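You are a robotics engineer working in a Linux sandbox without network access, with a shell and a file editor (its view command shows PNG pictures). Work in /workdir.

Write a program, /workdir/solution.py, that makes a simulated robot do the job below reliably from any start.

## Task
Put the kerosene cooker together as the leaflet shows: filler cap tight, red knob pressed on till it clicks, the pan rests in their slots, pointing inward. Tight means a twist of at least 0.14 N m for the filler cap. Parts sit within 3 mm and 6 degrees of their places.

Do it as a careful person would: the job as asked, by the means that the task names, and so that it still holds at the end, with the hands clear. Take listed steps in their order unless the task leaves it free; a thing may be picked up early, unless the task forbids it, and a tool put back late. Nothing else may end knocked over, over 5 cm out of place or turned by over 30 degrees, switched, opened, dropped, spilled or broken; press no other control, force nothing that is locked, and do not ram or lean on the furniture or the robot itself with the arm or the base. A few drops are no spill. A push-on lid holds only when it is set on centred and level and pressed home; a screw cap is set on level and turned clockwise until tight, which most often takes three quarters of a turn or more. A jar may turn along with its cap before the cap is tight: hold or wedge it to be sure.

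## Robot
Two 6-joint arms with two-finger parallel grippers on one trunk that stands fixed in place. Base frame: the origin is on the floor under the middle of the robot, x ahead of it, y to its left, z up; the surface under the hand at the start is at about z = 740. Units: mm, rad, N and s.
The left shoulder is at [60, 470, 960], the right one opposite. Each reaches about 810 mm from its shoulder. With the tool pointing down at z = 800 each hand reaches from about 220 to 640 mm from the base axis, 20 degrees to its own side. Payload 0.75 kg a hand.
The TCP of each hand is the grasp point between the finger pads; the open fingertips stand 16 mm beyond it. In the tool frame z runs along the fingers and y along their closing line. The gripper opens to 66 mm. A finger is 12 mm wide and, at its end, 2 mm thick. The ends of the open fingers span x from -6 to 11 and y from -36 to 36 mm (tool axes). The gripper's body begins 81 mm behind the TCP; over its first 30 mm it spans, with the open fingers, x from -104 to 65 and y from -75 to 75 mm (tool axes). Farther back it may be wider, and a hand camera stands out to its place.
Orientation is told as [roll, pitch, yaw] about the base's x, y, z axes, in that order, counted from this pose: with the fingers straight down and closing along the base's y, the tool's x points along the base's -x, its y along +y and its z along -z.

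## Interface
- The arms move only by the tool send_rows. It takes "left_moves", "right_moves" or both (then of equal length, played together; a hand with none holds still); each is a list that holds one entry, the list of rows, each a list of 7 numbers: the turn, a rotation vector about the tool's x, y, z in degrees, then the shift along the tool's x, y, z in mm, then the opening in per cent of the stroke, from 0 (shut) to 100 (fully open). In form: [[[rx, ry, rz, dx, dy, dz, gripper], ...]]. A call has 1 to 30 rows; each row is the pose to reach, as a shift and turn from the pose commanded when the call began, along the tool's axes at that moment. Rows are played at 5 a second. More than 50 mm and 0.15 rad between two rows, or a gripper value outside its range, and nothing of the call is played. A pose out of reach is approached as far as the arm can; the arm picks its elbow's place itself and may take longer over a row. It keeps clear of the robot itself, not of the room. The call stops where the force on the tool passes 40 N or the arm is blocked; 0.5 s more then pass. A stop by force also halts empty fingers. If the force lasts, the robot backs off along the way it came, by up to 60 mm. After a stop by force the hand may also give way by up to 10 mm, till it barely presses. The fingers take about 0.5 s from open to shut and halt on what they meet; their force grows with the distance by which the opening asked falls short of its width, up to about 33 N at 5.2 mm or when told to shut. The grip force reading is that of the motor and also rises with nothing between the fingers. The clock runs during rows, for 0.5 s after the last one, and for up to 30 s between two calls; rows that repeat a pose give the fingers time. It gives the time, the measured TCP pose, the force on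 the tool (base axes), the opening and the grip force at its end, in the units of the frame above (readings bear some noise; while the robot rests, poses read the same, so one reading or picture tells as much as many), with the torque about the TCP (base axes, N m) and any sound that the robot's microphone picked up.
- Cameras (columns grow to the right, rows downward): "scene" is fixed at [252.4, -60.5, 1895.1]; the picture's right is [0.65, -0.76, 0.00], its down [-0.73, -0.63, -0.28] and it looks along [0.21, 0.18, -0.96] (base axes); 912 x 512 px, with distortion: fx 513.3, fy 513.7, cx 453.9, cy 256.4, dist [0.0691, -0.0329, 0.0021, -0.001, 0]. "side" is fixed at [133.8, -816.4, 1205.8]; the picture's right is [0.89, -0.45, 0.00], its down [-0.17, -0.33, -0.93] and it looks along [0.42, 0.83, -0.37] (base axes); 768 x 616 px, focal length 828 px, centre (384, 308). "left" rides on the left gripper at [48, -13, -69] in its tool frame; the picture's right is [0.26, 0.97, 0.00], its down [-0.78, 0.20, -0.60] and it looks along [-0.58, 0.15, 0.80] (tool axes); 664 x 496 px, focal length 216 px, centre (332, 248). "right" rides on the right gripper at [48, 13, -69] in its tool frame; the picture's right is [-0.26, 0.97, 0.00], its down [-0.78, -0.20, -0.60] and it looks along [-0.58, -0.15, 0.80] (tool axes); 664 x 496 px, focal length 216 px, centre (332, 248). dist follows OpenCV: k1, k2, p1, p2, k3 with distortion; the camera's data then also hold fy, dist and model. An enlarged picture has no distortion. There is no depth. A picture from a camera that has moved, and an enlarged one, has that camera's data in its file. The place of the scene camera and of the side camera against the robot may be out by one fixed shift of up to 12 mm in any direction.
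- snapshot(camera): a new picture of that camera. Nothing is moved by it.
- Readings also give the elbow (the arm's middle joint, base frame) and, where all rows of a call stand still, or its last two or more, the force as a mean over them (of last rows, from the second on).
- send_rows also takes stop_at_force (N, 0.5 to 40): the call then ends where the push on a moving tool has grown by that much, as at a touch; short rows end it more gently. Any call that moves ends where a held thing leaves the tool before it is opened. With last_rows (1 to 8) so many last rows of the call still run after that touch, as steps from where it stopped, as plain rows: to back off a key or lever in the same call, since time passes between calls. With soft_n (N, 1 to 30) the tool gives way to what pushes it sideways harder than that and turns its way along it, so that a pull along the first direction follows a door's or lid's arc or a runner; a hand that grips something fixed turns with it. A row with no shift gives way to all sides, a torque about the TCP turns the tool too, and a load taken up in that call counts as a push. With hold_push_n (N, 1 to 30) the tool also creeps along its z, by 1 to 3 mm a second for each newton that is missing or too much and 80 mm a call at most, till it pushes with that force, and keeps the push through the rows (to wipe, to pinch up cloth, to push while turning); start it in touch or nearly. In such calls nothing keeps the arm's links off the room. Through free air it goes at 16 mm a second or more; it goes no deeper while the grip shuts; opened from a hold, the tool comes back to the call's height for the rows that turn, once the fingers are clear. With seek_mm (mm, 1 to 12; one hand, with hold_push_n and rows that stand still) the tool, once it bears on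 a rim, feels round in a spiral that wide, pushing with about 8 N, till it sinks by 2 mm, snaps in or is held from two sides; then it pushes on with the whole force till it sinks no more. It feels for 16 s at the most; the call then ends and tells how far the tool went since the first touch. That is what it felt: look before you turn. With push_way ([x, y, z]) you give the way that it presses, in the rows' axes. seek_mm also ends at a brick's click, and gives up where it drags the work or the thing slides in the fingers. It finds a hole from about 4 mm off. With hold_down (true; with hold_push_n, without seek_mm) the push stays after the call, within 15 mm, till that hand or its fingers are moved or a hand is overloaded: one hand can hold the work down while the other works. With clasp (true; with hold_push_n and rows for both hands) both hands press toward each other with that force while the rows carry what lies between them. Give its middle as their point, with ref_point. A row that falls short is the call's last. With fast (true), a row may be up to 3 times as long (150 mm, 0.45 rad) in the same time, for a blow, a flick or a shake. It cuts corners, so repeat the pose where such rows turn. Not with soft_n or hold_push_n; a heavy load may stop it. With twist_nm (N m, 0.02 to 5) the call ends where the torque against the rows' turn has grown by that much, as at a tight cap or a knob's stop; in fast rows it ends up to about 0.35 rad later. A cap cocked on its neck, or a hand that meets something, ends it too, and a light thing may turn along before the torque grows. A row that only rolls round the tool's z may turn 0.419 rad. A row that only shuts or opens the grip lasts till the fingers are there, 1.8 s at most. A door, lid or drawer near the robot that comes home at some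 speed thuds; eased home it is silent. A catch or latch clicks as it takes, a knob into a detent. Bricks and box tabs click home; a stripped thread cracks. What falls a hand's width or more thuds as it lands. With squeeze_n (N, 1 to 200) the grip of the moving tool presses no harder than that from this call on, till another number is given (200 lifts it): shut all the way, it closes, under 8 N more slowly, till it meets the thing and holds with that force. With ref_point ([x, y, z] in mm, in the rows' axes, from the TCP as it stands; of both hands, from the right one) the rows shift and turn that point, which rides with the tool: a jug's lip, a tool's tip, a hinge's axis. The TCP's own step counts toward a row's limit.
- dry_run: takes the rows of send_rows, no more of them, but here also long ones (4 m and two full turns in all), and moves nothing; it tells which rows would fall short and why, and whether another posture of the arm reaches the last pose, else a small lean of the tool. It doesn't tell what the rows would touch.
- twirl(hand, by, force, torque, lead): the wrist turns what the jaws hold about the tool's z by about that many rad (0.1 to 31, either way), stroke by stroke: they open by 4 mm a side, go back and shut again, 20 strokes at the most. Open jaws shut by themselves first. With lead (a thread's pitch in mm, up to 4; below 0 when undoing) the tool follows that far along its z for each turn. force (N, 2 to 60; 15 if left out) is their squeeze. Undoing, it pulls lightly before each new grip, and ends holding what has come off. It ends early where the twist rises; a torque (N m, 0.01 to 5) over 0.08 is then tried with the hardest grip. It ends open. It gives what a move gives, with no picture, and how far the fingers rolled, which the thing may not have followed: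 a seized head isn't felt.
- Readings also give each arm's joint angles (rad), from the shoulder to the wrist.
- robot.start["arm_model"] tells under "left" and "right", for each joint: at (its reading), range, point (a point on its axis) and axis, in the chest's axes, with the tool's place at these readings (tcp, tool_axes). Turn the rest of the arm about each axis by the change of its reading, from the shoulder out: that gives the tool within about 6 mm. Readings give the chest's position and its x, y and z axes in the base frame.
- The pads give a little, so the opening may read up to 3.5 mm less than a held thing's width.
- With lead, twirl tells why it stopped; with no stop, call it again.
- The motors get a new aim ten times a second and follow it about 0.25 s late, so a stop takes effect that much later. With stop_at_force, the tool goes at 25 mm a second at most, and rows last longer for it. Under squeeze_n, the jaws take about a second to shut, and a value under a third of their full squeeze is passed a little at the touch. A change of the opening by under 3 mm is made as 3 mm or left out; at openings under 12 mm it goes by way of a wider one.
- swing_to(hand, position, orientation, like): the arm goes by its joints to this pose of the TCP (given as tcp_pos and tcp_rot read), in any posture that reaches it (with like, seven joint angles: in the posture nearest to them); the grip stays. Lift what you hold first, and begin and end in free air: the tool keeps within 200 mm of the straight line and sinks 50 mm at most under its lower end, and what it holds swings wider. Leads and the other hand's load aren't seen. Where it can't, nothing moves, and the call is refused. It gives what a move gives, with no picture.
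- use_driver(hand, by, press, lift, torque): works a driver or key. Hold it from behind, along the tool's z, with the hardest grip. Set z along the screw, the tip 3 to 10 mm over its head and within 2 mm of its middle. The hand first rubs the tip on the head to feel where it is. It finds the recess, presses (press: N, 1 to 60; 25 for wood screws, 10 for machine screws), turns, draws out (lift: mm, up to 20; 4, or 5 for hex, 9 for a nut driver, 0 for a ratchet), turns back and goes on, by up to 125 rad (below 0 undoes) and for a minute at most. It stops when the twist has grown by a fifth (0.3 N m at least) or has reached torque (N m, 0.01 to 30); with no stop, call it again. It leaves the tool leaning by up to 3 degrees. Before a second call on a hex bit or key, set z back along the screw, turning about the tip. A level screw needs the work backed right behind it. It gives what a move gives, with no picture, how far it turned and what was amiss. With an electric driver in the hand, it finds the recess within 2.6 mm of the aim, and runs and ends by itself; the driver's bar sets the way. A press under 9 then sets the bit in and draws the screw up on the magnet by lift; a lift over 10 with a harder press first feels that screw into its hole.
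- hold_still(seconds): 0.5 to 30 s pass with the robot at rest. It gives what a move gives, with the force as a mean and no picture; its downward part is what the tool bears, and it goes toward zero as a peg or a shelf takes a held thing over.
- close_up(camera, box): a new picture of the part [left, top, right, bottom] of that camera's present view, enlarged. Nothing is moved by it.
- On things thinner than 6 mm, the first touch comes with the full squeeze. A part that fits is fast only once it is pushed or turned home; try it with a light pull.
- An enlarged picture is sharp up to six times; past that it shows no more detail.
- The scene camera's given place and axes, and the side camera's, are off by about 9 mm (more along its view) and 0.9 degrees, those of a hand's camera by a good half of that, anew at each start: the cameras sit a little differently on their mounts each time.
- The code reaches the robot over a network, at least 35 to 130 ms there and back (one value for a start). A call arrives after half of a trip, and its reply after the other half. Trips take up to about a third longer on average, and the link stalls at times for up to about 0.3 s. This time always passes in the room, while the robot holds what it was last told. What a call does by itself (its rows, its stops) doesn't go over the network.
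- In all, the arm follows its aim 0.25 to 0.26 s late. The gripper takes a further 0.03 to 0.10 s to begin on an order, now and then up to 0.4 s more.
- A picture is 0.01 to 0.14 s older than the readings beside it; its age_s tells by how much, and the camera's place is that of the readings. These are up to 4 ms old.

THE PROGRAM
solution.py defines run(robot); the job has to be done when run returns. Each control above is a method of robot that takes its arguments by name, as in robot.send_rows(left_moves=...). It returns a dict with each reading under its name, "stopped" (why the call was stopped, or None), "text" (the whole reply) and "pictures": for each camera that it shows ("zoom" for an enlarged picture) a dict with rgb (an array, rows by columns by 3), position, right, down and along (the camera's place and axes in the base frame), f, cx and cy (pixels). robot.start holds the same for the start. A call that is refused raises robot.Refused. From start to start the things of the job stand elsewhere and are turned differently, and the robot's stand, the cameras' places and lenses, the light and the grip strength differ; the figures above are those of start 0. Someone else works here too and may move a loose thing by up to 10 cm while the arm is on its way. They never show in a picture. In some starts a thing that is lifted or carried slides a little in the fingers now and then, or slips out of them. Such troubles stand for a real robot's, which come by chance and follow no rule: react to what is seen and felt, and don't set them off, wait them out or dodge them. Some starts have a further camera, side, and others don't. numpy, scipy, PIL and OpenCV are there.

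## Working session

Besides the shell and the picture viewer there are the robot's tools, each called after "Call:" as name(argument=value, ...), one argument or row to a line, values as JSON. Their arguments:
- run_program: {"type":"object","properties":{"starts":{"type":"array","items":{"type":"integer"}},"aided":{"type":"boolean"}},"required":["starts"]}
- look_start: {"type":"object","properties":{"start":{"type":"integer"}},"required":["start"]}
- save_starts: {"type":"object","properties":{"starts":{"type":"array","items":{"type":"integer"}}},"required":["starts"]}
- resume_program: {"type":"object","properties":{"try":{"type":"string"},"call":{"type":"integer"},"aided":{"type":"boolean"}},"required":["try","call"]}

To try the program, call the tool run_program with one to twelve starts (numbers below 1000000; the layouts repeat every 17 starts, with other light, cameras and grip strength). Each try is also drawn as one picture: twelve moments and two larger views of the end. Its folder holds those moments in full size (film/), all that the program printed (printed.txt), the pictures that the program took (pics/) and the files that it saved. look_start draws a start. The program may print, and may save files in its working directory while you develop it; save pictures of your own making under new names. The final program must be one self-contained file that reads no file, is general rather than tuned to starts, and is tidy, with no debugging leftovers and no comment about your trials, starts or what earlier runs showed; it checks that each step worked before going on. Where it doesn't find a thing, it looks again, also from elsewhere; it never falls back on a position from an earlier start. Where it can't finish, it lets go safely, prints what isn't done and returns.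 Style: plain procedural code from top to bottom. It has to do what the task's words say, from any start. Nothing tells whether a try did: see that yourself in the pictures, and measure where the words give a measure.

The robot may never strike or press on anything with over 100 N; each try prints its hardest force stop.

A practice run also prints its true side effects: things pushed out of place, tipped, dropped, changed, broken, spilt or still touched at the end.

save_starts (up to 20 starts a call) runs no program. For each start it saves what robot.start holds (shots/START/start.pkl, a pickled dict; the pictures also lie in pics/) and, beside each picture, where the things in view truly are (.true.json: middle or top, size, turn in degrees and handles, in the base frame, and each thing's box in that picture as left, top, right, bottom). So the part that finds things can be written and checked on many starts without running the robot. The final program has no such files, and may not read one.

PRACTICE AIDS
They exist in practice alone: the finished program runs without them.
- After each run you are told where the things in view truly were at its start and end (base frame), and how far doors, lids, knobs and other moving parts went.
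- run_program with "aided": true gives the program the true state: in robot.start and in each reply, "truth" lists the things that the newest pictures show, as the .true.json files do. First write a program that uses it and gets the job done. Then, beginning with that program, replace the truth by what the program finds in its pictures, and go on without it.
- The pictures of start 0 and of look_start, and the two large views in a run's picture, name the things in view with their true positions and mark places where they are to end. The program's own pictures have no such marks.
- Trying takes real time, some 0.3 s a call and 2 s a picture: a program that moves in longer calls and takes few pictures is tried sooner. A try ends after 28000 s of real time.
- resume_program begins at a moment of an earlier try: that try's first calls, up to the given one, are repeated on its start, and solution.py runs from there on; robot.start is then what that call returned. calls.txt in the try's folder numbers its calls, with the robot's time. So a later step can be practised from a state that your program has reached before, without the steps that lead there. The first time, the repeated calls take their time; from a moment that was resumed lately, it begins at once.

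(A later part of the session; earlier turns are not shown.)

```bash
cd /workdir; cat src/a_head.py src/b_shapes.py src/c_vision.py
```

```text
"""Assemble the kerosene cooker: filler cap, knob, sleeves, spreader, drum, top ring and pan rests.

Every thing is known by its shape. Fitting those shapes to the scene camera's picture gives a map of the
table; fitting them to a hand camera's picture tells where that hand truly is and how it holds a part.
Lengths are in mm, angles in rad unless a name says degrees, poses are 4 x 4 matrices.
"""
from heapq import heappop, heappush

import cv2
import numpy as np
from numpy.linalg import inv, norm
from scipy.ndimage import gaussian_filter1d
from scipy.spatial import ConvexHull
from scipy.spatial.transform import Rotation

TABLE = 740.0
UP = np.array([0.0, 0.0, 1.0])
HANDS = ("left", "right")
RANDOM = np.random.default_rng(0)


# ---------------------------------------------------------------- poses

def rotation(vector):
    return Rotation.from_rotvec(vector).as_matrix()


def frame(turn=np.eye(3), place=(0, 0, 0)):
    pose = np.eye(4)
    pose[:3, :3], pose[:3, 3] = turn, place
    return pose


def shift(x=0.0, y=0.0, z=0.0):
    return frame(place=(x, y, z))


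def spin(angle, axis=UP):
    return frame(rotation(angle * np.asarray(axis, float)))


def pose_of(step):
    """The pose, or stack of poses, for steps of six numbers: rotation vector, then shift."""
    step = np.asarray(step, float)
    pose = np.zeros(step.shape[:-1] + (4, 4))
    pose[..., :3, :3], pose[..., :3, 3], pose[..., 3, 3] = rotation(step[..., :3]), step[..., 3:], 1
    return pose


def step_of(pose):
    return np.r_[Rotation.from_matrix(pose[:3, :3]).as_rotvec(), pose[:3, 3]]


def moved(pose, points):
    return np.asarray(points, float) @ pose[:3, :3].T + pose[:3, 3]


def carry_of(pose):
    """The matrix that tells a step along this pose's axes as a step along the axes that the pose is told in."""
    carry = np.kron(np.eye(2), pose[:3, :3])
    carry[3:, :3] = np.cross(pose[:3, 3], pose[:3, :3].T).T
    return carry


def unit(vectors):
    return vectors / (norm(vectors, axis=-1, keepdims=True) + 1e-12)


def heading(pose):
    return np.arctan2(pose[1, 0], pose[0, 0])


def lean(pose):
    return np.arccos(np.clip(pose[2, 2], -1, 1))


def wrapped(angle, period=2 * np.pi):
    return (angle + period / 2) % period - period / 2


def on_table(x, y, yaw=0.0):
    return shift(x, y, TABLE) @ spin(yaw)


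def spread(degrees, mm):
    """A covariance for steps, from the standard deviations of turn and shift (one or three each)."""
    return np.diag(np.r_[np.radians(degrees) * np.ones(3), np.asarray(mm) * np.ones(3)] ** 2 + 1e-10)


# ---------------------------------------------------------------- shapes

WHITE, GREEN, BRASS, RED = (1, 1, 1), (0.32, 0.53, 0.43), (0.66, 0.51, 0.25), (0.85, 0.3, 0.28)
GREY, DULL, BLACK, SHADOW = (0.52, 0.51, 0.5), (0.35, 0.35, 0.35), (0.25, 0.25, 0.25), (0.15, 0.15, 0.15)
PINK, MAROON, BRONZE, UNKNOWN = (0.95, 0.75, 0.72), (0.45, 0.13, 0.12), (0.45, 0.32, 0.12), (np.nan, np.nan, np.nan)


def tint_of(colours):
    """Log colours, in which hue counts twice as much as brightness."""
    logs = np.log(colours + 0.1)
    return 2 * logs - logs.mean(-1, keepdims=True)


def shaded(colour, facing_up):
    return tint_of(np.multiply.outer(0.86 + 0.14 * np.asarray(facing_up), colour))


def lathe(profile, colours, at=(0, 0), smooth=()):
    """A round solid from (radius, height) points, anticlockwise; the rims listed in smooth show only as outlines."""
    profile, bands, tints, points, tangents = np.array(profile, float), [], [], [], []
    for i, ((r0, z0), (r1, z1)) in enumerate(zip(profile, profile[1:])):
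        bands.append([*at, r0, z0, r1, z1 + 0.01 * (z0 == z1)])
        colour = colours[i] if isinstance(colours, list) else colours
        tints.append(shaded(colour, (r0 - r1) / np.hypot(r1 - r0, z1 - z0)))
        if r0 > 0:
            a = np.arange(0, 2 * np.pi, 1 / r0)
            points.append(np.c_[at[0] + r0 * np.cos(a), at[1] + r0 * np.sin(a), z0 + 0 * a])
            tangents.append(np.c_[-np.sin(a), np.cos(a), 0 * a, 0 * a + (i not in smooth)])
    return {"bands": bands, "band tints": tints, "points": points, "tangents": tangents}


def block(corners, colour, edged=True):
    """A convex solid round the corners; one that is not edged only hides what lies behind it."""
    hull = ConvexHull(corners)
    points, tangents = [], []
    for i, others in enumerate(hull.neighbors):
        for j in others:
            if edged and i < j and hull.equations[i, :3] @ hull.equations[j, :3] < 0.9:
                a, b = hull.points[np.intersect1d(hull.simplices[i], hull.simplices[j])]
                part = np.arange(0.8, norm(b - a) - 0.5)[:, None]
                points.append(a + part * unit(b - a))
                tangents.append(0 * part + np.r_[unit(b - a), 1])
    planes = np.unique(hull.equations.round(5), axis=0)
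    return {"blocks": [(planes, shaded(colour, planes[:, 2]))], "points": points, "tangents": tangents, "corners": [hull.points]}


def slab(outline, y0, y1, colour, degrees=0, edged=True):
    corners = [(x, y, z) for x, z in outline for y in (y0, y1)]
    return block(moved(spin(np.radians(degrees)), corners), colour, edged)


def oblong(x0, x1, z0, z1):
    return [(x0, z0), (x1, z0), (x1, z1), (x0, z1)]


def shape_of(*solids):
    shape = {key: [item for solid in solids for item in solid.get(key, [])]
             for key in ("bands", "band tints", "blocks", "points", "tangents", "corners")}
    shape["bands"], shape["band tints"] = np.reshape(shape["bands"], (-1, 6)), np.array(shape["band tints"])
    shape["points"], shape["tangents"] = np.vstack(shape["points"]), np.vstack(shape["tangents"])
    shape["corners"] = np.vstack(shape["corners"] + [shape["points"][::4]])
    shape["middle"] = (shape["corners"].min(0) + shape["corners"].max(0)) / 2
    return dict(shape, size=norm(shape["corners"] - shape["middle"], axis=1).max() + 2, frame=np.eye(4))


def tipped(shape, degrees):
    """The shape turned by so much about z, tipped over about y, and laid down with its middle over the origin."""
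    tip = spin(np.pi / 2, (0, 1, 0)) @ spin(np.radians(degrees))
    tip = shift(*-moved(tip, shape["middle"])[:2], -moved(tip, shape["corners"])[:, 2].min()) @ tip
    return dict(shape, tip=tip, frame=tip @ shape["frame"], corners=moved(tip, shape["corners"]), middle=moved(tip, shape["middle"]))


def tube(outer, inner, height, outside, inside, stands=True):
    """An open tube; what shows through one that stands lies in its shadow."""
    profile = [(inner, 0), (outer, 0), (outer, height), (inner, height), (inner, 0.5)] + [(0, 0.5)] * stands
    return shape_of(lathe(profile, [inside, outside, GREY, inside, SHADOW], smooth=(0,)))


def red_knob(foot):
    """The knob; the foot of one that stands mirrors the table."""
    profile = [(0, 12), (3.7, 12), (3.7, 0), (8.7, 0), (9.8, 3), (10.4, 15.4), (10.6, 20), (8.3, 22), (0, 22)]
    return shape_of(lathe(profile, [MAROON, MAROON, RED, foot, foot, RED, RED, RED], smooth=(4, 5, 6, 7)))


def finger(side):
    """A finger as the hand camera sees it, in the tool's frame when shut: the blade, and the knuckle behind it."""
    blade = [(7.5, 0.17, 16), (7.5, 1.7, 16), (-2.37, 0.17, 16), (-2.37, 1.7, 16),
             (18, 3.93, -34), (18, 22.2, -34), (-23.1, 5.13, -50), (-23.1, 28.7, -50)]
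    knuckle = [(17, -31), (27, -37), (31, -44), (30, -54), (24, -82), (-20, -82), (-24, -49)]
    return shape_of(block(np.multiply(blade, (1, side, 1)), BLACK), slab(knuckle, 3 * side, 28 * side, BLACK, edged=False))


POSTS, SLOTS = (90, 210, 330), (30, 150, 270)
NECK, PIN = (0, -87.5), (135.2, 0)
SHAPES = {
    "tank": shape_of(
        lathe([(0, 0), (115, 0), (115, 37), (117, 40.7), (110.6, 45.5), (103.4, 48), (0, 48)], GREEN, smooth=(2, 4, 5)),
        lathe([(0, 74), (52, 74), (52, 86), (50.7, 86), (49, 82), (49, 79), (0, 79)], [DULL, DULL, GREY, DULL, DULL, (0.42, 0.41, 0.41)],
              smooth=(4,)),
        lathe([(25.3, 79), (25.3, 83), (23.8, 86), (22.1, 86), (22.1, 79)], [DULL, GREY, GREY, DULL], smooth=(1,)),
        lathe([(16.4, 79), (16.4, 86), (13, 90), (0, 90)], [SHADOW, GREY, GREY]),
        lathe([(12.9, 48), (12.9, 79.6), (10.3, 82), (9, 82), (0, 82)], [DULL, GREY, DULL, BLACK], NECK),
        lathe([(3, 61), (3, 72), (1.9, 74), (0, 74)], GREY, PIN, smooth=(1,)),
        slab(oblong(20, 146, 57, 61), -8.8, 8.8, GREY),
        *[slab(oblong(88.4, 101.8, 48, 165), -8.8, 8.8, BLACK, a) for a in POSTS],
        *[slab([(95, 165), (101.8, 165), (101.8, 177), (99.5, 177), (95, 171)], -8.8, 8.8, BLACK, a) for a in POSTS]),
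    "cap": shape_of(lathe([(0, 14), (14, 14), (14, 0), (17, 0), (17, 16.5), (15.7, 18), (0, 18)], [BRASS, BRONZE] + [BRASS] * 4, smooth=(4,))),
    "knob": red_knob(PINK),
    "narrow sleeve": tube(20, 18.1, 73.5, GREY, BLACK),
    "spreader": shape_of(lathe([(0, 0), (15, 0), (16.1, 3), (16.1, 7), (21, 7), (21, 9), (6, 11), (6, 21), (7, 21), (7, 23),
                                (6, 24), (0, 24)], BRASS, smooth=(2, 9))),
    "wide sleeve": tube(29, 27.2, 68.7, GREY, DULL),
    "drum": tube(48, 45.5, 79.4, UNKNOWN, GREY),
    "ring": shape_of(
        lathe([(46, 0), (94, 0), (94, 18), (91, 18), (91, 4), (49, 4), (49, 11), (46, 11), (46, 0)],
              [BLACK, BLACK, BLACK, SHADOW, BLACK, SHADOW, BLACK, BLACK]),
        *[slab(oblong(48.2, 91, low, high), 7.2 * side, 9 * side, colour, a, edged=low > 4)
          for a in SLOTS for side in (-1, 1) for low, high, colour in ((4, 12.75, BLACK), (12.75, 12.8, DULL))]),
    "rest": shape_of(
        slab([(-9, 1.4), (-7.6, 0), (29.6, 0), (31, 1.4), (31, 31), (27, 35), (-9, 35)], -5, 5, GREY),
        slab([(-9, 18.3), (-31, 29), (-31, 35), (-9, 35)], -5, 5, GREY)),
}
LOOSE_SHAPES = {**SHAPES, "narrow sleeve": tube(20, 18.1, 73.5, GREY, BLACK, False), "wide sleeve": tube(29, 27.2, 68.7, GREY, DULL, False),
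                "drum": tube(48, 45.5, 79.4, UNKNOWN, UNKNOWN, False), "knob": red_knob(RED)}

# A part that has fallen over is a kind of its own: the kind that one quarter turn makes of it, and the side that it fell to.
FALLEN = {"lying cap": ("cap", 0), "upturned cap": ("lying cap", 0), "lying knob": ("knob", 0), "upturned knob": ("lying knob", 0),
          "lying narrow sleeve": ("narrow sleeve", 0), "lying wide sleeve": ("wide sleeve", 0), "lying drum": ("drum", 0),
          "upended rest": ("rest", 0), "left-side rest": ("upended rest", 90), "right-side rest": ("upended rest", -90)}
for fallen, (righted, fell_to) in FALLEN.items():
    SHAPES[fallen] = LOOSE_SHAPES[fallen] = tipped(LOOSE_SHAPES[righted], fell_to)
FINGERS = {side: finger(side) for side in (-1, 1)}


# ---------------------------------------------------------------- fitting shapes to pictures
# A body is a pair of shape and pose; in this section poses are told in the camera's frame.

def picture_of(data):
    axes = np.array([data["right"], data["down"], data["along"]], float).T
    return {"light": tint_of(data["rgb"].astype(np.float32) / 180), "blurred": {}, "f": data["f"], "shading": 1,
            "centre": np.array([data["cx"], data["cy"]], float),
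            "pose": frame(Rotation.from_matrix(axes).as_matrix(), data["position"])}


def pixels(picture, points):
    return picture["centre"] + picture["f"] * points[..., :2] / np.maximum(points[..., 2:], 1)


def in_view(picture, spots, margin=3):
    size = picture["light"].shape[1::-1]
    return ((spots > margin) & (spots < np.subtract(size, margin))).all(-1)


def sample(picture, spots, halvings=0):
    """The picture's log colours at a table of spots, from a copy that is halved in size so many times."""
    if halvings not in picture["blurred"]:
        image = picture["light"]
        for _ in range(halvings):
            image = cv2.pyrDown(image)
        picture["blurred"][halvings] = image
    if not spots.size:
        return np.zeros(spots.shape[:2] + (3,), np.float32)
    spots = ((spots - 0.5) / 2 ** halvings).astype(np.float32)
    return cv2.remap(picture["blurred"][halvings], spots, None, cv2.INTER_LINEAR, borderMode=cv2.BORDER_REPLICATE)


def band_hits(bands, eye, rays):
    x, y, (r0, z0, r1, z1) = eye[0] - bands[:, 0], eye[1] - bands[:, 1], bands[:, 2:].T
    dx, dy, dz = rays.T[:, :, None]
    slope = (r1 - r0) / (z1 - z0)
    radius = r0 + slope * (eye[2] - z0)
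    a, b = dx ** 2 + dy ** 2 - (slope * dz) ** 2, x * dx + y * dy - radius * slope * dz
    root = np.sqrt(b * b - a * (x * x + y * y - radius ** 2))
    far = np.stack([-b - root, -b + root]) / a
    part = (eye[2] + far * dz - z0) / (z1 - z0)
    return np.where((far > 0) & (part >= 0) & (part <= 1), far, np.inf).min(0)


@np.errstate(all="ignore")
def cast(bodies, rays):
    """How far each ray from the camera gets, and the log colour that it meets."""
    reach, tints = np.full(len(rays), np.inf), np.tile(shaded(WHITE, 1), (len(rays), 1))
    for shape, pose in bodies:
        middle = moved(pose, shape["middle"])
        near = np.flatnonzero(middle @ middle - np.maximum(rays @ middle, 0) ** 2 < shape["size"] ** 2)
        if not len(near):
            continue
        pose = pose @ shape["frame"]
        eye, local, hits = inv(pose)[:3, 3], rays[near] @ pose[:3, :3], []
        if len(shape["bands"]):
            far = band_hits(shape["bands"], eye, local)
            hits.append((far.min(1), shape["band tints"][far.argmin(1)]))
        for planes, faces in shape["blocks"]:
            rate = local @ planes[:, :3].T
            far = -(planes[:, :3] @ eye + planes[:, 3]) / rate
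            entry, leave = np.where(rate < 0, far, -np.inf), np.where(rate > 0, far, np.inf).min(1)
            far = entry.max(1)
            hits.append((np.where((far < leave) & (far > 0), far, np.inf), faces[entry.argmax(1)]))
        for far, tint in hits:
            first = far < reach[near]
            reach[near[first]], tints[near[first]] = far[first], tint[first]
    return reach, tints


def outline(shape, eye):
    """Points a millimetre apart on the shape's edges and on the flanks of its round solids.

    With each comes its tangent, and a fourth number that is 0 where the edge is smooth.
    """
    points, tangents = [shape["points"]], [shape["tangents"]]
    for x, y, r0, z0, r1, z1 in shape["bands"]:
        if z1 - z0 > 1:
            slope = (r1 - r0) / (z1 - z0)
            cosine = (r0 + slope * (eye[2] - z0)) / (np.hypot(eye[0] - x, eye[1] - y) + 1e-6)
            for side in (-1, 1) if abs(cosine) < 1 else ():
                a = np.arctan2(eye[1] - y, eye[0] - x) + side * np.arccos(cosine)
                way = unit(np.array([slope * np.cos(a), slope * np.sin(a), 1]))
                part = np.arange(0.5, np.hypot(r1 - r0, z1 - z0))[:, None]
                points.append((x + r0 * np.cos(a), y + r0 * np.sin(a), z0) + part * way)
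                tangents.append(0 * part + np.r_[way, 1])
    return np.vstack(points), np.vstack(tangents)


def edge_marks(picture, bodies, others, count):
    """About count visible spots on the bodies' edges, each with its normal and the colours due on both sides."""
    points, tangents, owners = [], [], []
    for number, (shape, pose) in enumerate(bodies):
        pose = pose @ shape["frame"]
        local, ways = outline(shape, inv(pose)[:3, 3])
        points.append(moved(pose, local))
        tangents.append(np.c_[ways[:, :3] @ pose[:3, :3].T, ways[:, 3]])
        owners.append(np.full(len(local), number))
    points, tangents, owners = np.vstack(points), np.vstack(tangents), np.concatenate(owners)
    spots = pixels(picture, points)
    along = pixels(picture, points + tangents[:, :3]) - spots
    length = np.cumsum(norm(along, axis=1) * (in_view(picture, spots) & (points[:, 2] > 10)))
    pitch = max(length[-1] / count / 2, 2)
    keep = np.flatnonzero(np.diff(length // pitch, prepend=0))
    points, owners, normals = points[keep], owners[keep], unit(along[keep])[:, ::-1] * (-1, 1)
    aside = np.c_[normals, np.zeros(len(keep))] * points[:, 2:] / picture["f"]
    rays = np.vstack([points + 0.08 * unit(aside), points - 0.08 * unit(aside), points + 1.2 * aside, points - 1.2 * aside])
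    reach, tints = cast(list(bodies) + list(others), unit(rays))
    reach, tints = reach.reshape(4, -1), tints.reshape(4, -1, 3)
    seen = reach[:2].max(0) > norm(points, axis=1) + np.where(tangents[keep, 3], -0.8, 2)
    return {"points": points[seen], "normals": normals[seen], "aside": aside[seen], "owners": owners[seen],
            "contrast": picture["shading"] * np.nan_to_num(tints[2] - tints[3])[seen], "pitch": pitch}


def likeness(contrast, due):
    """How well colour steps found (any table by mark by 3) match the steps due, from below 0 to 1.

    Where the hue is to change, brightness counts little, since metal shines.
    """
    dimming = np.minimum(1.6 * due.std(1, keepdims=True), 0.75)
    contrast, due = [steps - dimming * steps.mean(-1, keepdims=True) for steps in (contrast, due)]
    size = norm(due, axis=1)
    plain = size < 0.3
    forward = np.einsum("...ij,ij->...i", contrast, unit(due))
    total = np.sqrt(np.einsum("...j,...j->...", contrast, contrast))
    match = np.clip((1.6 * forward - 0.6 * total) / np.maximum(0.5 * size, 0.12), -0.3, 1)
    return np.where(plain, 0.4 * np.minimum(total / 0.2, 1), match)


def rate_poses(picture, marks, changes, halvings):
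    """For a stack of changes of pose, how well the marks then lie on the picture's edges."""
    sides = []
    for side in (1, -1):
        points = marks["points"] + side * 1.2 * 2 ** halvings * marks["aside"]
        points = points @ changes[:, :3, :3].transpose(0, 2, 1) + changes[:, None, :3, 3]
        sides.append(sample(picture, pixels(picture, points), halvings))
    return likeness(sides[0] - sides[1], marks["contrast"]).sum(1) / max(len(marks["points"]), 12)


def sharp_edges(picture):
    """For eight normals, half-size maps from 0 to 1 of where a sharp edge is near; shadows are too soft."""
    light, maps = cv2.pyrDown(picture["light"]), []
    slopes = [(cv2.Sobel(image, -1, 1, 0), cv2.Sobel(image, -1, 0, 1)) for image in (light, cv2.GaussianBlur(light, (0, 0), 2))]
    for a in np.arange(8) * np.pi / 8:
        (step, across), (soft, _) = [[norm(float(np.cos(b)) * dx + float(np.sin(b)) * dy, axis=2) for b in (a, a + np.pi / 2)]
                                     for dx, dy in slopes]
        edge = np.clip((step - 1.3 * across) / (0.7 * step + 0.05), 0, 1) * np.clip((step - 1.2 * soft - 0.05) / 0.15, 0, 1)
        maps.append(cv2.GaussianBlur(cv2.dilate(edge, np.ones((3, 3))), (0, 0), 0.8))
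    return maps - np.min(maps, 0)


def rate_outlines(picture, marks, changes):
    """For a stack of changes of pose, the share of the marks that then lie near a sharp edge, whichever side of it is darker."""
    points = marks["points"] @ changes[:, :3, :3].transpose(0, 2, 1) + changes[:, None, :3, 3]
    spots = np.clip(pixels(picture, points), 1, np.subtract(picture["light"].shape[1::-1], 2)).astype(int) // 2
    maps = np.round(np.arctan2(*marks["normals"].T[::-1]) * 8 / np.pi).astype(int) % 8
    return picture["edges"][maps, spots[..., 1], spots[..., 0]].sum(1) / max(len(maps), 12)


def mark_slopes(picture, marks, pivot):
    """Pixels that each mark moves along its normal for a step about the pivot."""
    points, normals = marks["points"], marks["normals"]
    push = np.c_[normals, -(normals * points[:, :2]).sum(1) / points[:, 2]] * picture["f"] / points[:, 2:]
    push = push @ pivot[:3, :3]
    return np.c_[np.cross(moved(inv(pivot), points), push), push]


def nearest_edges(picture, marks, window):
    """The offset in pixels from each mark to a fitting edge within the window, and how much to trust it."""
    offsets = np.arange(-window - 3, window + 3.1, 0.5)
    normals = marks["normals"][:, None]
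    line = pixels(picture, marks["points"])[:, None] + offsets[:, None] * normals
    light = np.mean([sample(picture, line + k * normals[..., ::-1] * (1, -1)) for k in (-1, 0, 1)], 0)
    slope = gaussian_filter1d(light, 1.4, axis=1, order=1)[:, 5:-5].transpose(1, 0, 2) * 5
    offsets, size = offsets[6:-6], norm(slope, axis=2)
    peak = (size[1:-1] > size[:-2]) & (size[1:-1] >= size[2:])
    worth = likeness(slope[1:-1], marks["contrast"]) * peak
    best, each = (worth * np.exp(-(offsets[:, None] / window) ** 2)).argmax(0), np.arange(len(normals))
    before, at, after = size[best, each], size[best + 1, each], size[best + 2, each]
    fine = np.clip((before - after) / np.minimum(before - 2 * at + after, -1e-6), -1, 1) / 4
    return offsets[best] + fine, np.maximum(worth[best, each], 0)


def placed(bodies, change):
    return [(shape, change @ pose) for shape, pose in bodies]


def search(picture, bodies, others, pivot, prior):
    """The likeliest step about the pivot, by a swarm of guesses that narrows from coarse to fine."""
    marks = edge_marks(picture, bodies, others, 160)
    if len(marks["points"]) < 12:
        return np.zeros(6)
    slopes = mark_slopes(picture, marks, pivot)
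    metric, weight = slopes.T @ slopes / len(slopes), inv(prior)
    doubt = np.sqrt(np.trace(metric @ prior))
    swarm = RANDOM.multivariate_normal(np.zeros(6), 1.5 * prior, int(np.clip(120 * doubt, 200, 4000)), method="eigh")
    coarsest = int(np.clip(np.log2(doubt / 3 + 1), 0, 3))
    for halvings in [coarsest] + [level for level in range(coarsest, -1, -1) for _ in range(2)]:
        marks_near = rate_poses(picture, marks, pivot @ pose_of(swarm) @ inv(pivot), halvings)
        order = np.argsort(0.002 * ((swarm @ weight) * swarm).sum(1) - marks_near)
        best = swarm[order[:40]]
        jitter = inv(4 * weight + metric / 0.5 / 4 ** halvings)
        swarm = np.vstack([best, np.repeat(best, 10, 0) + RANDOM.multivariate_normal(np.zeros(6), jitter, 400, method="eigh")])
    return swarm[0]


def fit(picture, bodies, others, pivot, prior, step=None):
    """Move the bodies as one, by a step about the pivot with the given covariance, onto the picture's edges.

    Gives the step, the change of pose, the information gained, and for each body the share of its edges that was
    found and their length in pixels.
    """
    step = search(picture, bodies, others, pivot, prior) if step is None else step
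    weight = inv(prior)
    gained, share, length = np.zeros((6, 6)), np.zeros(len(bodies)), np.zeros(len(bodies))
    for window in (6, 4, 2.5, 2):
        marks = edge_marks(picture, placed(bodies, pivot @ pose_of(step) @ inv(pivot)), others, 500)
        if len(marks["points"]) < 8:
            break
        offsets, trust = nearest_edges(picture, marks, window)
        slopes, extra = mark_slopes(picture, marks, pivot @ pose_of(step)), np.zeros(6)
        for _ in range(6):
            misses = offsets - slopes @ extra
            weights = trust / (1 + (4 * misses / window) ** 2) ** 2 * min(1, marks["pitch"] / 4)
            gained = slopes.T @ (slopes * weights[:, None])
            extra = np.linalg.solve(gained + weight, slopes.T @ (weights * offsets) - weight @ step)
        step = step_of(pose_of(step) @ pose_of(extra))
        due = likeness(marks["contrast"], marks["contrast"]).clip(0.4)
        length = np.bincount(marks["owners"], due, len(bodies))
        share = np.bincount(marks["owners"], trust * (abs(misses) < 1), len(bodies)) / (length + 1e-6)
        length = length * marks["pitch"]
    return {"step": step, "change": pivot @ pose_of(step) @ inv(pivot), "gained": gained, "share": share, "length": length,
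            "score": share @ length / (length.sum() + 1e-6)}


def colour_marks(picture, bodies, others, count):
    """About count points on the bodies and just round the first, with the colours due there beside the table's white."""
    shape, pose = bodies[0]
    spots = pixels(picture, moved(pose, shape["corners"]))
    low, high = spots.min(0) - 12, spots.max(0) + 12
    pitch = np.sqrt(np.prod(high - low) / count)
    grid = np.stack(np.meshgrid(*[np.arange(a + pitch / 2, b, pitch) for a, b in zip(low, high)]), -1).reshape(-1, 2)
    rays = unit(np.c_[grid - picture["centre"], np.full(len(grid), picture["f"])])
    reach, tints = cast(bodies, rays)
    keep = (cast(others, rays)[0] >= reach) & ~np.isnan(tints[:, 0])
    inside = np.isfinite(reach)
    points = rays * np.where(inside, reach, norm(pose[:3, 3]))[:, None]
    return {"points": points[keep], "tints": tints[keep] - shaded(WHITE, 1), "inside": inside[keep]}


def rate_colours(picture, marks, changes, halvings):
    """For a stack of changes of pose, how well the picture shows the colours due, from 0 to 1; the spot may lie in shade."""
    points = marks["points"] @ changes[:, :3, :3].transpose(0, 2, 1) + changes[:, None, :3, 3]
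    off = sample(picture, pixels(picture, points), halvings) - picture["white"] - marks["tints"].astype(np.float32)
    bright, leeway, inside = off.mean(-1), 1 + 1.5 * marks["tints"].std(1), marks["inside"]
    hue, shade = off - bright[..., None], np.clip(bright @ ~inside / max((~inside).sum(), 1), -0.45, 0)
    bright = bright - np.outer(shade, 1 - inside / 2)
    match = 1 / (1 + ((bright / 0.35) ** 2 + (hue ** 2).sum(-1) / 0.4 ** 2) / leeway ** 2)
    return match @ inside / max(inside.sum(), 1) * np.sqrt(match @ ~inside / max((~inside).sum(), 1))
```

```bash
cd /workdir; cat src/d_arm.py src/e_map.py
```

```text
# ---------------------------------------------------------------- arms
# Joints: waist, shoulder, elbow, forearm roll, wrist pitch, wrist roll; all zero is the arm stretched along x.

AXES = np.eye(3)[[2, 1, 1, 0, 1, 0]]
FLANGE = spin(np.pi / 2, (0, 1, 0))
LOWEST, HIGHEST = np.array([-2.4, -2.6, 0.47, -1.4, 0.27, -2.85]), np.array([2.4, -0.17, 2.55, 1.4, 2.1, 2.85])
SLACK = np.array([0.006, 0.011, 0.005, 0, 0, 0.005])
STIFFNESS = np.array([60, 120, 100, 40, 40, 10]) * 1000.0
FIXED_ERRORS = np.r_[0.015, 0.03, 0.04, 0.03, 0.04, 0.04, 0.02, 0.04, 0.04, [0.01] * 3, [1.5] * 3, 0.004, 0.004, 0.015, 15, 15, 3]
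LOCAL_ERRORS = np.r_[[0.006] * 3, [1.5] * 3]


class Trouble(Exception):
    """A step did not go as planned."""


def new_arm(start, hand):
    model = start["arm_model"][hand]
    shoulder, elbow, wrist = np.array(model["point"])[[1, 3, 5]]
    arm = {"hand": hand, "shoulder": shoulder + start["chest position"],
           "links": norm([elbow - shoulder, wrist - elbow, model["tcp"] - wrist], axis=1),
           "opening": 66.0, "sag": np.zeros(6), "holds": None,
           "errors": np.zeros(27), "doubt": np.diag(np.r_[FIXED_ERRORS, LOCAL_ERRORS] ** 2), "looked from": np.zeros(6)}
    take_reading(arm, start)
    arm["aim"] = arm["read"]
    arm["mount"], arm["fitted"] = inv(picture_of(start["pictures"][hand])["pose"]) @ arm["read"], 0.5
    return arm


def take_reading(arm, reply):
    hand = arm["hand"]
    turn = Rotation.from_euler("xyz", reply[hand + "_tcp_rot"]).as_matrix() @ np.diag([-1, 1, -1])
    arm["read"], arm["width"] = frame(turn, reply[hand + "_tcp_pos"]), reply[hand + "_grip_width"]
    arm["joints"], arm["push"] = joints_for(arm, arm["read"]), reply[hand + "_wrist_force"][2]


def chain(arm, joints):
    """The frames of the six joints, and last the tool's pose."""
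    frames, pose = [], shift(*arm["shoulder"])
    for turn, length in zip(rotation(AXES * np.reshape(joints, (6, 1))), (0, 0, *arm["links"][:2], 0, 0)):
        pose = pose @ frame(turn, (length, 0, 0))
        frames.append(pose)
    return np.array(frames + [pose @ shift(arm["links"][2]) @ FLANGE])


def joints_for(arm, poses):
    """The joints for a pose or a stack of poses; out of reach the elbow comes out straight."""
    upper, fore, hand = arm["links"]
    x, y, z = np.moveaxis(poses[..., :3, 3] - hand * poses[..., :3, 2] - arm["shoulder"], -1, 0)
    span = np.sqrt(x * x + y * y + z * z)
    elbow = np.arccos(np.clip((span ** 2 - upper ** 2 - fore ** 2) / (2 * upper * fore), -1, 1))
    waist = np.arctan2(y, x)
    shoulder = -np.arcsin(z / span) - np.arctan2(fore * np.sin(elbow), upper + fore * np.cos(elbow))
    forearm = Rotation.from_euler("ZY", np.stack([waist, shoulder + elbow], -1).reshape(-1, 2)).as_matrix()
    rest = forearm.reshape(poses[..., :3, :3].shape).swapaxes(-1, -2) @ poses[..., :3, :3] @ FLANGE[:3, :3].T
    return np.stack([waist, shoulder, elbow, np.arctan2(rest[..., 1, 0], -rest[..., 2, 0]),
                     np.arccos(np.clip(rest[..., 0, 0], -1, 1)), np.arctan2(rest[..., 0, 1], rest[..., 0, 2])], -1)


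def true_joints(arm, poses):
    return joints_for(arm, shift(*-arm["errors"][18:21]) @ poses)


def joint_steps(frames, place):
    """How each joint turns the tool and moves this place on it, along the base's axes."""
    axes = np.einsum("ijk,ik->ij", frames[:6, :3, :3], AXES)
    return np.c_[axes, np.cross(axes, place - frames[:6, :3, 3])].T


def error_basis(arm, joints):
    """How the arm's unknown errors move the tool, as a step along the tool's axes.

    They are the joints' zeros, their give under gravity, the tool's mount, the map's place, and a local remainder.
    """
    frames = chain(arm, joints)
    tool = frames[6]
    by_joint, levers = joint_steps(frames, tool[:3, 3]), joint_steps(frames, moved(tool, (0, 0, -130)))[5] / 400
    by_map = np.eye(6)
    by_map[3:, :3] = np.cross(np.eye(3), tool[:3, 3] - (450, 0, TABLE)).T
    to_tool = np.kron(np.eye(2), tool[:3, :3].T)
    return np.c_[to_tool @ np.c_[by_joint, (by_joint * levers)[:, [1, 2, 4]]], np.eye(6), to_tool @ by_map, to_tool]


def kept_errors(arm, joints):
    """The share of each error that carries over from the last look to these joints."""
    apart = norm((joints - arm["looked from"]) * (1, 1, 1, 1, 1, 0.5))
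    return np.r_[np.ones(21), np.full(6, np.exp(-apart))]


def error_at(arm, joints):
    return pose_of(error_basis(arm, joints) @ (arm["errors"] * kept_errors(arm, joints)))


def tool_pose(arm):
    """Where the tool truly is."""
    return arm["read"] @ error_at(arm, arm["joints"])


def reading_for(arm, pose):
    """The joints as they read when the tool truly is at this pose."""
    joints = true_joints(arm, pose)
    for _ in range(3):
        joints = joints_for(arm, pose @ inv(error_at(arm, np.clip(joints, LOWEST - 0.1, HIGHEST + 0.1))))
    return joints


def send(job, arm, aims, **options):
    """Play these aims, with the arm's opening; gives why the robot stopped, or None."""
    hand = arm["hand"]
    for first in range(0, len(aims), 30):
        steps = [step_of(inv(arm["aim"]) @ aim) for aim in aims[first:first + 30]]
        rows = [[*np.degrees(step[:3]), *step[3:], arm["opening"] / 0.66] for step in steps]
        reply = job["robot"].send_rows(**{hand + "_moves": [np.clip(rows, -1e4, [1e4] * 6 + [100]).tolist()]}, **options)
        take_reading(arm, reply)
        job["heard"] += str(reply.get("heard"))
        stopped = reply["stopped"] or next((key for key in reply if "out of reach" in key), None)
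        arm["aim"] = arm["read"] if stopped else aims[first + len(steps) - 1]
        if stopped:
            return stopped
    return None


def between(first, last, mm, angle=0.1):
    """Poses on the straight way from the first to the last, at most so far apart; the first is left out."""
    step = step_of(inv(first) @ last)
    count = int(max(norm(step[3:]) / mm, norm(step[:3]) / angle)) + 1
    return list(first @ pose_of(np.outer(np.arange(1, count + 1) / count, step)))


def drive(job, arm, course, **options):
    """Take the arm through these joint readings, leading each joint by its sag and by its friction's slack."""
    aims, before, far = [arm["aim"]], arm["joints"], norm(course[-1] - arm["joints"]) > 0.2
    for joints in course:
        reach = norm(chain(arm, joints)[4, :2, 3] - arm["shoulder"][:2])
        lead = arm["sag"] + np.clip((joints - before) / 0.002, -1, 1) * SLACK
        lead += np.array([0, -0.012, -0.006, 0, 0, 0]) * max(reach - 350, 0) / 220
        aims += between(aims[-1], chain(arm, np.clip(joints + lead, LOWEST - 0.15, HIGHEST + 0.08))[6], 45, 0.14)
        before = joints
    stopped = send(job, arm, aims[1:], **options)
    if stopped:
        raise Trouble(f"the {arm['hand']} arm stopped: {stopped}")
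    arm["sag"] = np.clip(arm["sag"] + (0.8 if far else 0.35) * (before - arm["joints"]), -0.1, 0.1)


def glide(job, arm, goal, mm=20, **options):
    """Move the tool straight to a true pose."""
    drive(job, arm, [reading_for(arm, pose) for pose in between(tool_pose(arm), goal, mm)], **options)


def miss_of(arm, goal, point):
    """How far a point that rides with the tool is from where the goal puts it (base axes), and the angle that is left."""
    pose = tool_pose(arm)
    return moved(goal, point) - moved(pose, point), norm(step_of(inv(pose) @ goal)[:3])


def settle(job, arm, goal, mm=1.5, point=(0, 0, 0), tries=8):
    """Move to a true pose in free air, and correct till the point is that near sideways."""
    for attempt in range(tries):
        miss, angle = miss_of(arm, goal, point)
        if norm(miss * (1, 1, 0.5)) < mm * (1 + attempt / tries) and angle < 0.012 * (1 + mm):
            break
        if miss[2] < 0 and arm["push"] > 14:
            raise Trouble(f"the {arm['hand']} hand meets something on its way down")
        glide(job, arm, goal)


def creep(job, arm, goal, point, mm):
    """Sink to a true pose in short steps that keep the point within so many mm of its line; ends early where it is held up."""
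    heights, forces, sag = [], [], arm["sag"]
    while True:
        miss, _ = miss_of(arm, goal, point)
        heights.append(-miss[2])
        forces.append(arm["push"])
        say("c", miss, forces[-1])  # DEBUG
        if heights[-1] < 0.7:
            return
        patience = 4 if min(forces[-2:]) > np.median(forces) + 3.5 else 9
        if len(heights) > patience and max(heights[-patience - 1:]) - heights[-1] < 1.2:
            arm["sag"] = sag
            return
        step = 2.0 if norm(miss[:2]) < mm else 0.9
        drive(job, arm, [reading_for(arm, shift(z=heights[-1] - step) @ goal)])


def press(job, arm, goal, point, force):
    """Bend the joints one step further toward a downward push of this force at a point, and keep it on the goal's line."""
    frames = chain(arm, arm["joints"])
    down = (arm["push"] - force) * joint_steps(frames, moved(frames[6], point))[5] / STIFFNESS
    aside = reading_for(arm, shift(*miss_of(arm, goal, point)[0][:2]) @ tool_pose(arm)) - arm["joints"]
    send(job, arm, between(arm["aim"], chain(arm, joints_for(arm, arm["aim"]) + 0.55 * down + 0.4 * aside)[6], 3))


def set_opening(job, arm, mm, **options):
    arm["opening"] = float(np.clip(mm, 0, 66))
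    return send(job, arm, [arm["aim"]], **options)


# ---------------------------------------------------------------- the map
# A thing has a name, a kind and a pose; while it is in doubt how it lies, it may be any of a list of kinds.
# A mounted one has a seat on the tank, a held one a grip in the tool.

PARTS = ("cap", "knob", "narrow sleeve", "spreader", "wide sleeve", "drum", "ring", "rest 1", "rest 2", "rest 3")
FOOTPRINTS = {**{kind: norm(shape["corners"][:, :2], axis=1).max() for kind, shape in SHAPES.items()}, "tank": 117}
OBLONG = ("rest", *[kind for kind in FALLEN if "upturned" not in kind])
NOT_ROUND = ("tank", "ring", *OBLONG)
ALL_TURNS = np.radians(np.arange(-180, 180, 4))


def new_thing(name):
    kind = name.rstrip(" 123")
    return {"name": name, "upright": kind, "kind": kind, "may be": [kind], "in doubt": kind == "rest",
            "pose": None, "seat": None, "grip": None, "done": False, "toll": 3.0 if name == "ring" else 1.2, "patience": 32}


def suspect(thing):
    """Allow that a part has fallen over."""
    thing["may be"], thing["in doubt"] = [kind for kind in SHAPES if kind.endswith(thing["upright"])], True


def among(thing, things):
    return any(thing is other for other in things)


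def standing(job, but=()):
    """The things that are on the map and in no hand."""
    return [thing for thing in job["things"].values() if thing["pose"] is not None and thing["grip"] is None and not among(thing, but)]


def with_mounted(job, thing):
    """A thing and what it bears: the tank all that is mounted, the ring its rests."""
    return [thing] + [other for other in job["things"].values()
                      if other["seat"] is not None and (thing["kind"] == "tank" or bearer_of(job, other) is thing)]


def bearer_of(job, thing):
    return job["things"]["ring" if thing["upright"] == "rest" else "tank"]


def model_of(job, thing):
    """The bodies of a thing and of what is mounted on it, in its own frame."""
    return [(SHAPES[other["kind"]], np.eye(4) if other is thing else other["seat"]) for other in with_mounted(job, thing)]


def bodies_of(things, view):
    return [(SHAPES[thing["kind"]], view @ thing["pose"]) for thing in things]


def put(job, thing, pose):
    """Enter a thing's pose in the map; what it bears goes with it."""
    tank, change = job["things"]["tank"], None if thing["pose"] is None else pose @ inv(thing["pose"])
    for other in with_mounted(job, thing):
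        other["pose"] = pose if other is thing else pose @ other["seat"] if thing is tank else change @ other["pose"]
        if other["seat"] is not None:
            other["seat"] = inv(tank["pose"]) @ other["pose"]


def table_grid():
    return np.stack(np.meshgrid(np.arange(200, 860, 4.0), np.arange(-650, 650, 4.0), TABLE), -1)[:, :, 0]


def enlarged_picture(job, camera, view=None):
    """The table as a camera sees it, three times as large, put together from close-ups of equal brightness."""
    whole = job["robot"].snapshot(camera=camera)["pictures"][camera]
    size, plain = np.array(whole["rgb"].shape[1::-1]), picture_of(whole)
    view = inv(plain["pose"]) if view is None else view
    spots = pixels(plain, moved(view, table_grid()[::4, ::4].reshape(-1, 3)))
    canvas = np.zeros((*(3 * size[::-1]), 3), np.float32)
    for cell in np.ndindex(3, 3):
        left, top, right, bottom = box = [int(value) for edge in (0.01, 0.35) for value in (0.32 * np.array(cell) + edge) * size]
        if ((spots > box[:2]) & (spots < box[2:])).all(1).sum() > 40:
            tile = job["robot"].close_up(camera=camera, box=box)["pictures"]["zoom"]
            gain = np.percentile(whole["rgb"][top:bottom, left:right], 70) / np.percentile(tile["rgb"], 70)
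            scale = 3 * plain["f"] / tile["f"]
            offset = 3 * plain["centre"] - 0.5 - scale * (np.array([tile["cx"], tile["cy"]]) - 0.5)
            cv2.warpAffine(np.float32(gain * tile["rgb"]), np.c_[np.eye(2) * scale, offset], canvas.shape[1::-1], canvas,
                           cv2.INTER_LINEAR, cv2.BORDER_TRANSPARENT)
    picture = picture_of(dict(whole, rgb=canvas, f=3 * plain["f"], cx=3 * whole["cx"], cy=3 * whole["cy"]))
    spots = pixels(picture, moved(view, table_grid()[40:-40, 15:-40]))
    white = np.percentile(sample(picture, spots, 2)[in_view(picture, spots)], 60, axis=0)
    return dict(picture, view=view, fingers=[], white=white, edges=sharp_edges(picture))


def find_top(job, picture):
    """Note the outline of the table top."""
    grid = table_grid()
    light = sample(picture, pixels(picture, moved(picture["view"], grid)), 2)
    _, labels, stats, _ = cv2.connectedComponentsWithStats((norm(light - picture["white"], axis=2) < 0.5).astype(np.uint8))
    job["top"] = ConvexHull(grid[labels == 1 + stats[1:, 4].argmax(), :2]).equations


def inside_top(job, places):
    """How far places lie inside the table's outline."""
    return -(places[..., :2] @ job["top"][:, :2].T + job["top"][:, 2]).max(-1)


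def off_leaflet(x, y, z):
    """How far points are from the room at the back of the table in which the leaflet stands."""
    return np.maximum(np.maximum(685 + 0.4 * (z - TABLE) - x, -80 - y), z - 1010)


def busy_places(job, picture, kind):
    """Places on the table, 4 mm apart, where there is room for this kind of thing and more than the bare top shows."""
    grid = table_grid()
    probes = moved(picture["view"], grid + (70 * (kind == "ring"), 0, 0.8 * SHAPES[kind]["middle"][2]))
    spots = pixels(picture, probes)
    busy = (norm(sample(picture, spots, 2) - picture["white"], axis=2) > 0.6).astype(np.uint8)
    busy = (cv2.dilate(busy, np.ones((3, 3))) > 0) & in_view(picture, spots, 30) & (off_leaflet(*grid.T).T > -25)
    for other in standing(job):
        busy &= norm(grid[..., :2] - other["pose"][:2, 3], axis=2) > FOOTPRINTS[other["kind"]]
    hidden = np.isfinite(cast(picture["fingers"] + bodies_of(standing(job), picture["view"]), unit(probes[busy]))[0])
    return grid[busy][~hidden & (inside_top(job, grid[busy]) > 0), :2]


def without_known(job, picture):
    """The picture, less the sharp edges of the things on the map."""
    free = np.ones(picture["edges"].shape[1:], np.uint8)
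    for shape, pose in bodies_of(standing(job), picture["view"]):
        points = moved(pose, shape["corners"])
        if points[:, 2].min() > 10:
            cv2.fillConvexPoly(free, cv2.convexHull(np.int32(pixels(picture, points) / 2)), 0)
    return dict(picture, edges=picture["edges"] * cv2.erode(free, np.ones((7, 7))))


def candidates(picture, model, stances, places, count):
    """The best few poses for a model, tried at every place in every stance."""
    found, cells, view = [], np.unique(places // 120, axis=0, return_inverse=True)[1].ravel(), picture["view"]
    for cell in np.unique(cells):
        here = places[cells == cell]
        middle = here.mean(0)
        changes = np.tile(np.eye(4), (len(here), 1, 1))
        changes[:, :3, 3] = (here - middle) @ view[:3, :2].T
        for stance in stances:
            bodies = placed(model, view @ on_table(*middle) @ stance)
            rates = rate_colours(picture, colour_marks(picture, bodies, [], 120), changes, 1)
            if rates.max() > 0.35:
                rates = rates * (0.1 + rate_outlines(picture, edge_marks(picture, bodies[:1], [], 80), changes))
                found += [(rates[i], on_table(*here[i]) @ stance) for i in np.argsort(-rates)[:3]]
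    best = []
    for _, pose in sorted(found, key=lambda item: -item[0]):
        if len(best) < count and all(norm(other[:3, 3] - pose[:3, 3]) > 18 for other in best):
            if VERB: print('   cand %.2f' % _, pose[:2, 3], np.degrees(heading(pose)).round())  # DEBUG
            best.append(pose)
    return best


def best_turn(picture, model, pose, angles=ALL_TURNS):
    """Of these turns about its own axis, the one at which a model with a round outline fits best."""
    body = picture["view"] @ pose
    body = fit(picture, placed(model, body), [], body, spread(0, (4, 4, 6)))["change"] @ body
    rates = [rate_poses(picture, edge_marks(picture, placed(model, body @ spin(a)), [], 400), np.eye(4)[None], 2)[0] for a in angles]
    return on_table(*(inv(picture["view"]) @ body)[:2, 3], angles[np.argmax(rates)])


def judge(job, picture, model, pose, prior):
    """Fit a model from this pose, with and without regard to light and dark; gives how sure its place is, and the fitted pose."""
    view, still, tried = picture["view"], np.eye(4)[None], []
    others, pivot = picture["fingers"] + bodies_of(standing(job), view), view @ shift(*moved(pose, model[0][0]["middle"]))
    for shading in (1, 0):
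        result = fit(dict(picture, shading=shading), placed(model, view @ pose), others, pivot, prior)
        bodies = placed(model, result["change"] @ view @ pose)
        colours = rate_colours(picture, colour_marks(picture, bodies, others, 600), still, 1)[0]
        edges = rate_outlines(picture, edge_marks(picture, bodies, others, 200), still)[0]
        tried.append((np.sqrt(colours * result["score"]) * edges ** 2 * min(result["length"].sum() / 60, 1), inv(view) @ bodies[0][1]))
    return max(tried, key=lambda item: item[0])


def find_tank(job, picture, angles=ALL_TURNS):
    """Find the tank; as it stands upright on the table, it also tells the camera's height and tilt."""
    tank = job["things"]["tank"]
    model = model_of(job, tank)
    tried = [judge(job, picture, model, best_turn(picture, model, pose, angles), spread((1, 1, 5), (3, 3, 10)))
             for pose in candidates(picture, model, [np.eye(4)], busy_places(job, picture, "tank"), 2)]
    score, pose = max(tried, key=lambda item: item[0], default=(0, None))
    say("\ntank %.2f" % score)  # DEBUG
    if score > 0.2:
        put(job, tank, on_table(*pose[:2, 3], heading(pose)))
        picture["view"] = picture["view"] @ pose @ inv(tank["pose"])


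def offers_for(job, picture, kind):
    """Poses on the table at which this kind of part may be, each with how sure it is."""
    model = [(SHAPES[kind], np.eye(4))]
    stances = [spin(angle) for angle in np.radians(np.arange(0, 360, 15 if kind in OBLONG else 360))]
    poses = candidates(picture, model, stances, busy_places(job, picture, kind), {"ring": 1, "rest": 6}.get(kind, 3))
    if kind == "ring":
        poses = [best_turn(picture, model, pose) for pose in poses]
    if kind == "rest":
        poses += [pose @ spin(np.pi) for pose in poses]
    return [(*judge(job, picture, model, pose, spread((0, 0, 6 * (kind in NOT_ROUND)), (3, 3, 0))), kind) for pose in poses]


def find_fallen_ring(job, picture):
    """A ring that has fallen may lie on or lean against other things: try all slants along the ray through the largest dark patch."""
    ring, grid, view = job["things"]["ring"], table_grid(), picture["view"]
    off = sample(picture, pixels(picture, moved(view, grid)), 2) - picture["white"] - shaded(BLACK, 1) + shaded(WHITE, 1)
    dark = (norm(off, axis=2) < 0.7) & (inside_top(job, grid) > 0) & (off_leaflet(*grid.T).T > 0)
    place = grid.reshape(-1, 3)[cv2.blur(np.float32(dark), (40, 40)).argmax()]
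    ray = inv(view)[:3, 3] - place
    poses = [shift(*(place + ray * height / ray[2])) @ spin(tilt, (np.cos(way), np.sin(way), 0))
             for tilt, height in ((0.25, 40), (0.25, 150), (0.7, 70), (1.1, 90)) for way in np.radians(range(0, 360, 45))]
    score, pose = 0, None
    for prior in (spread((12, 12, 35), (18, 18, 25)), spread((4, 4, 12), (5, 5, 12))):
        score, pose = max((judge(job, picture, model_of(job, ring), pose, prior) for pose in poses), key=lambda item: item[0])
        say("fallen ring %.2f" % score, pose[:3, 3].round(), "%.0f" % np.degrees(lean(pose)))  # DEBUG
        poses = [pose @ spin(angle) for angle in np.radians(range(0, 120, 20))]
    if score > 0.15:
        ring["pose"] = pose


def missing_parts(job):
    return [thing for thing in job["things"].values()
            if thing["kind"] != "tank" and thing["pose"] is None and thing["seat"] is None and thing["grip"] is None]


def find_parts(job, picture, kinds, least):
    """Give each missing part of these kinds the surest pose that no other thing takes up."""
    kinds = sorted({kind for thing in missing_parts(job) for kind in thing["may be"]} & set(kinds))
    offers = [offer for kind in kinds for offer in offers_for(job, without_known(job, picture), kind)]
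    for score, pose, kind in sorted(offers, key=lambda offer: -offer[0]):
        thing = next((thing for thing in missing_parts(job) if kind in thing["may be"]), None)
        free = all(norm(other["pose"][:2, 3] - pose[:2, 3]) > max(FOOTPRINTS[other["kind"]], FOOTPRINTS[kind]) for other in standing(job))
        if free and not thing and score > 0.15: say("spare", kind, "%.2f" % score, pose[:2, 3].round())  # DEBUG
        if score > least + 0.15 * any(norm(place - pose[:2, 3]) < 15 for place in job["false finds"]) and thing and free:
            say(kind, "%.2f" % score, pose[:2, 3].round())  # DEBUG
            thing["kind"], thing["pose"] = kind, pose


def find_missing(job, picture):
    """Search a picture for what is not on the map, first for the things that are hardest to mistake."""
    if job["things"]["tank"]["pose"] is None:
        find_tank(job, picture)
    if job["things"]["ring"]["in doubt"] and among(job["things"]["ring"], missing_parts(job)):
        find_fallen_ring(job, picture)
    for kinds, least in ((["ring"], 0.2), ([kind for kind in SHAPES if "rest" not in kind], 0.3), (SHAPES, 0.25)):
        find_parts(job, picture, kinds, least)
```

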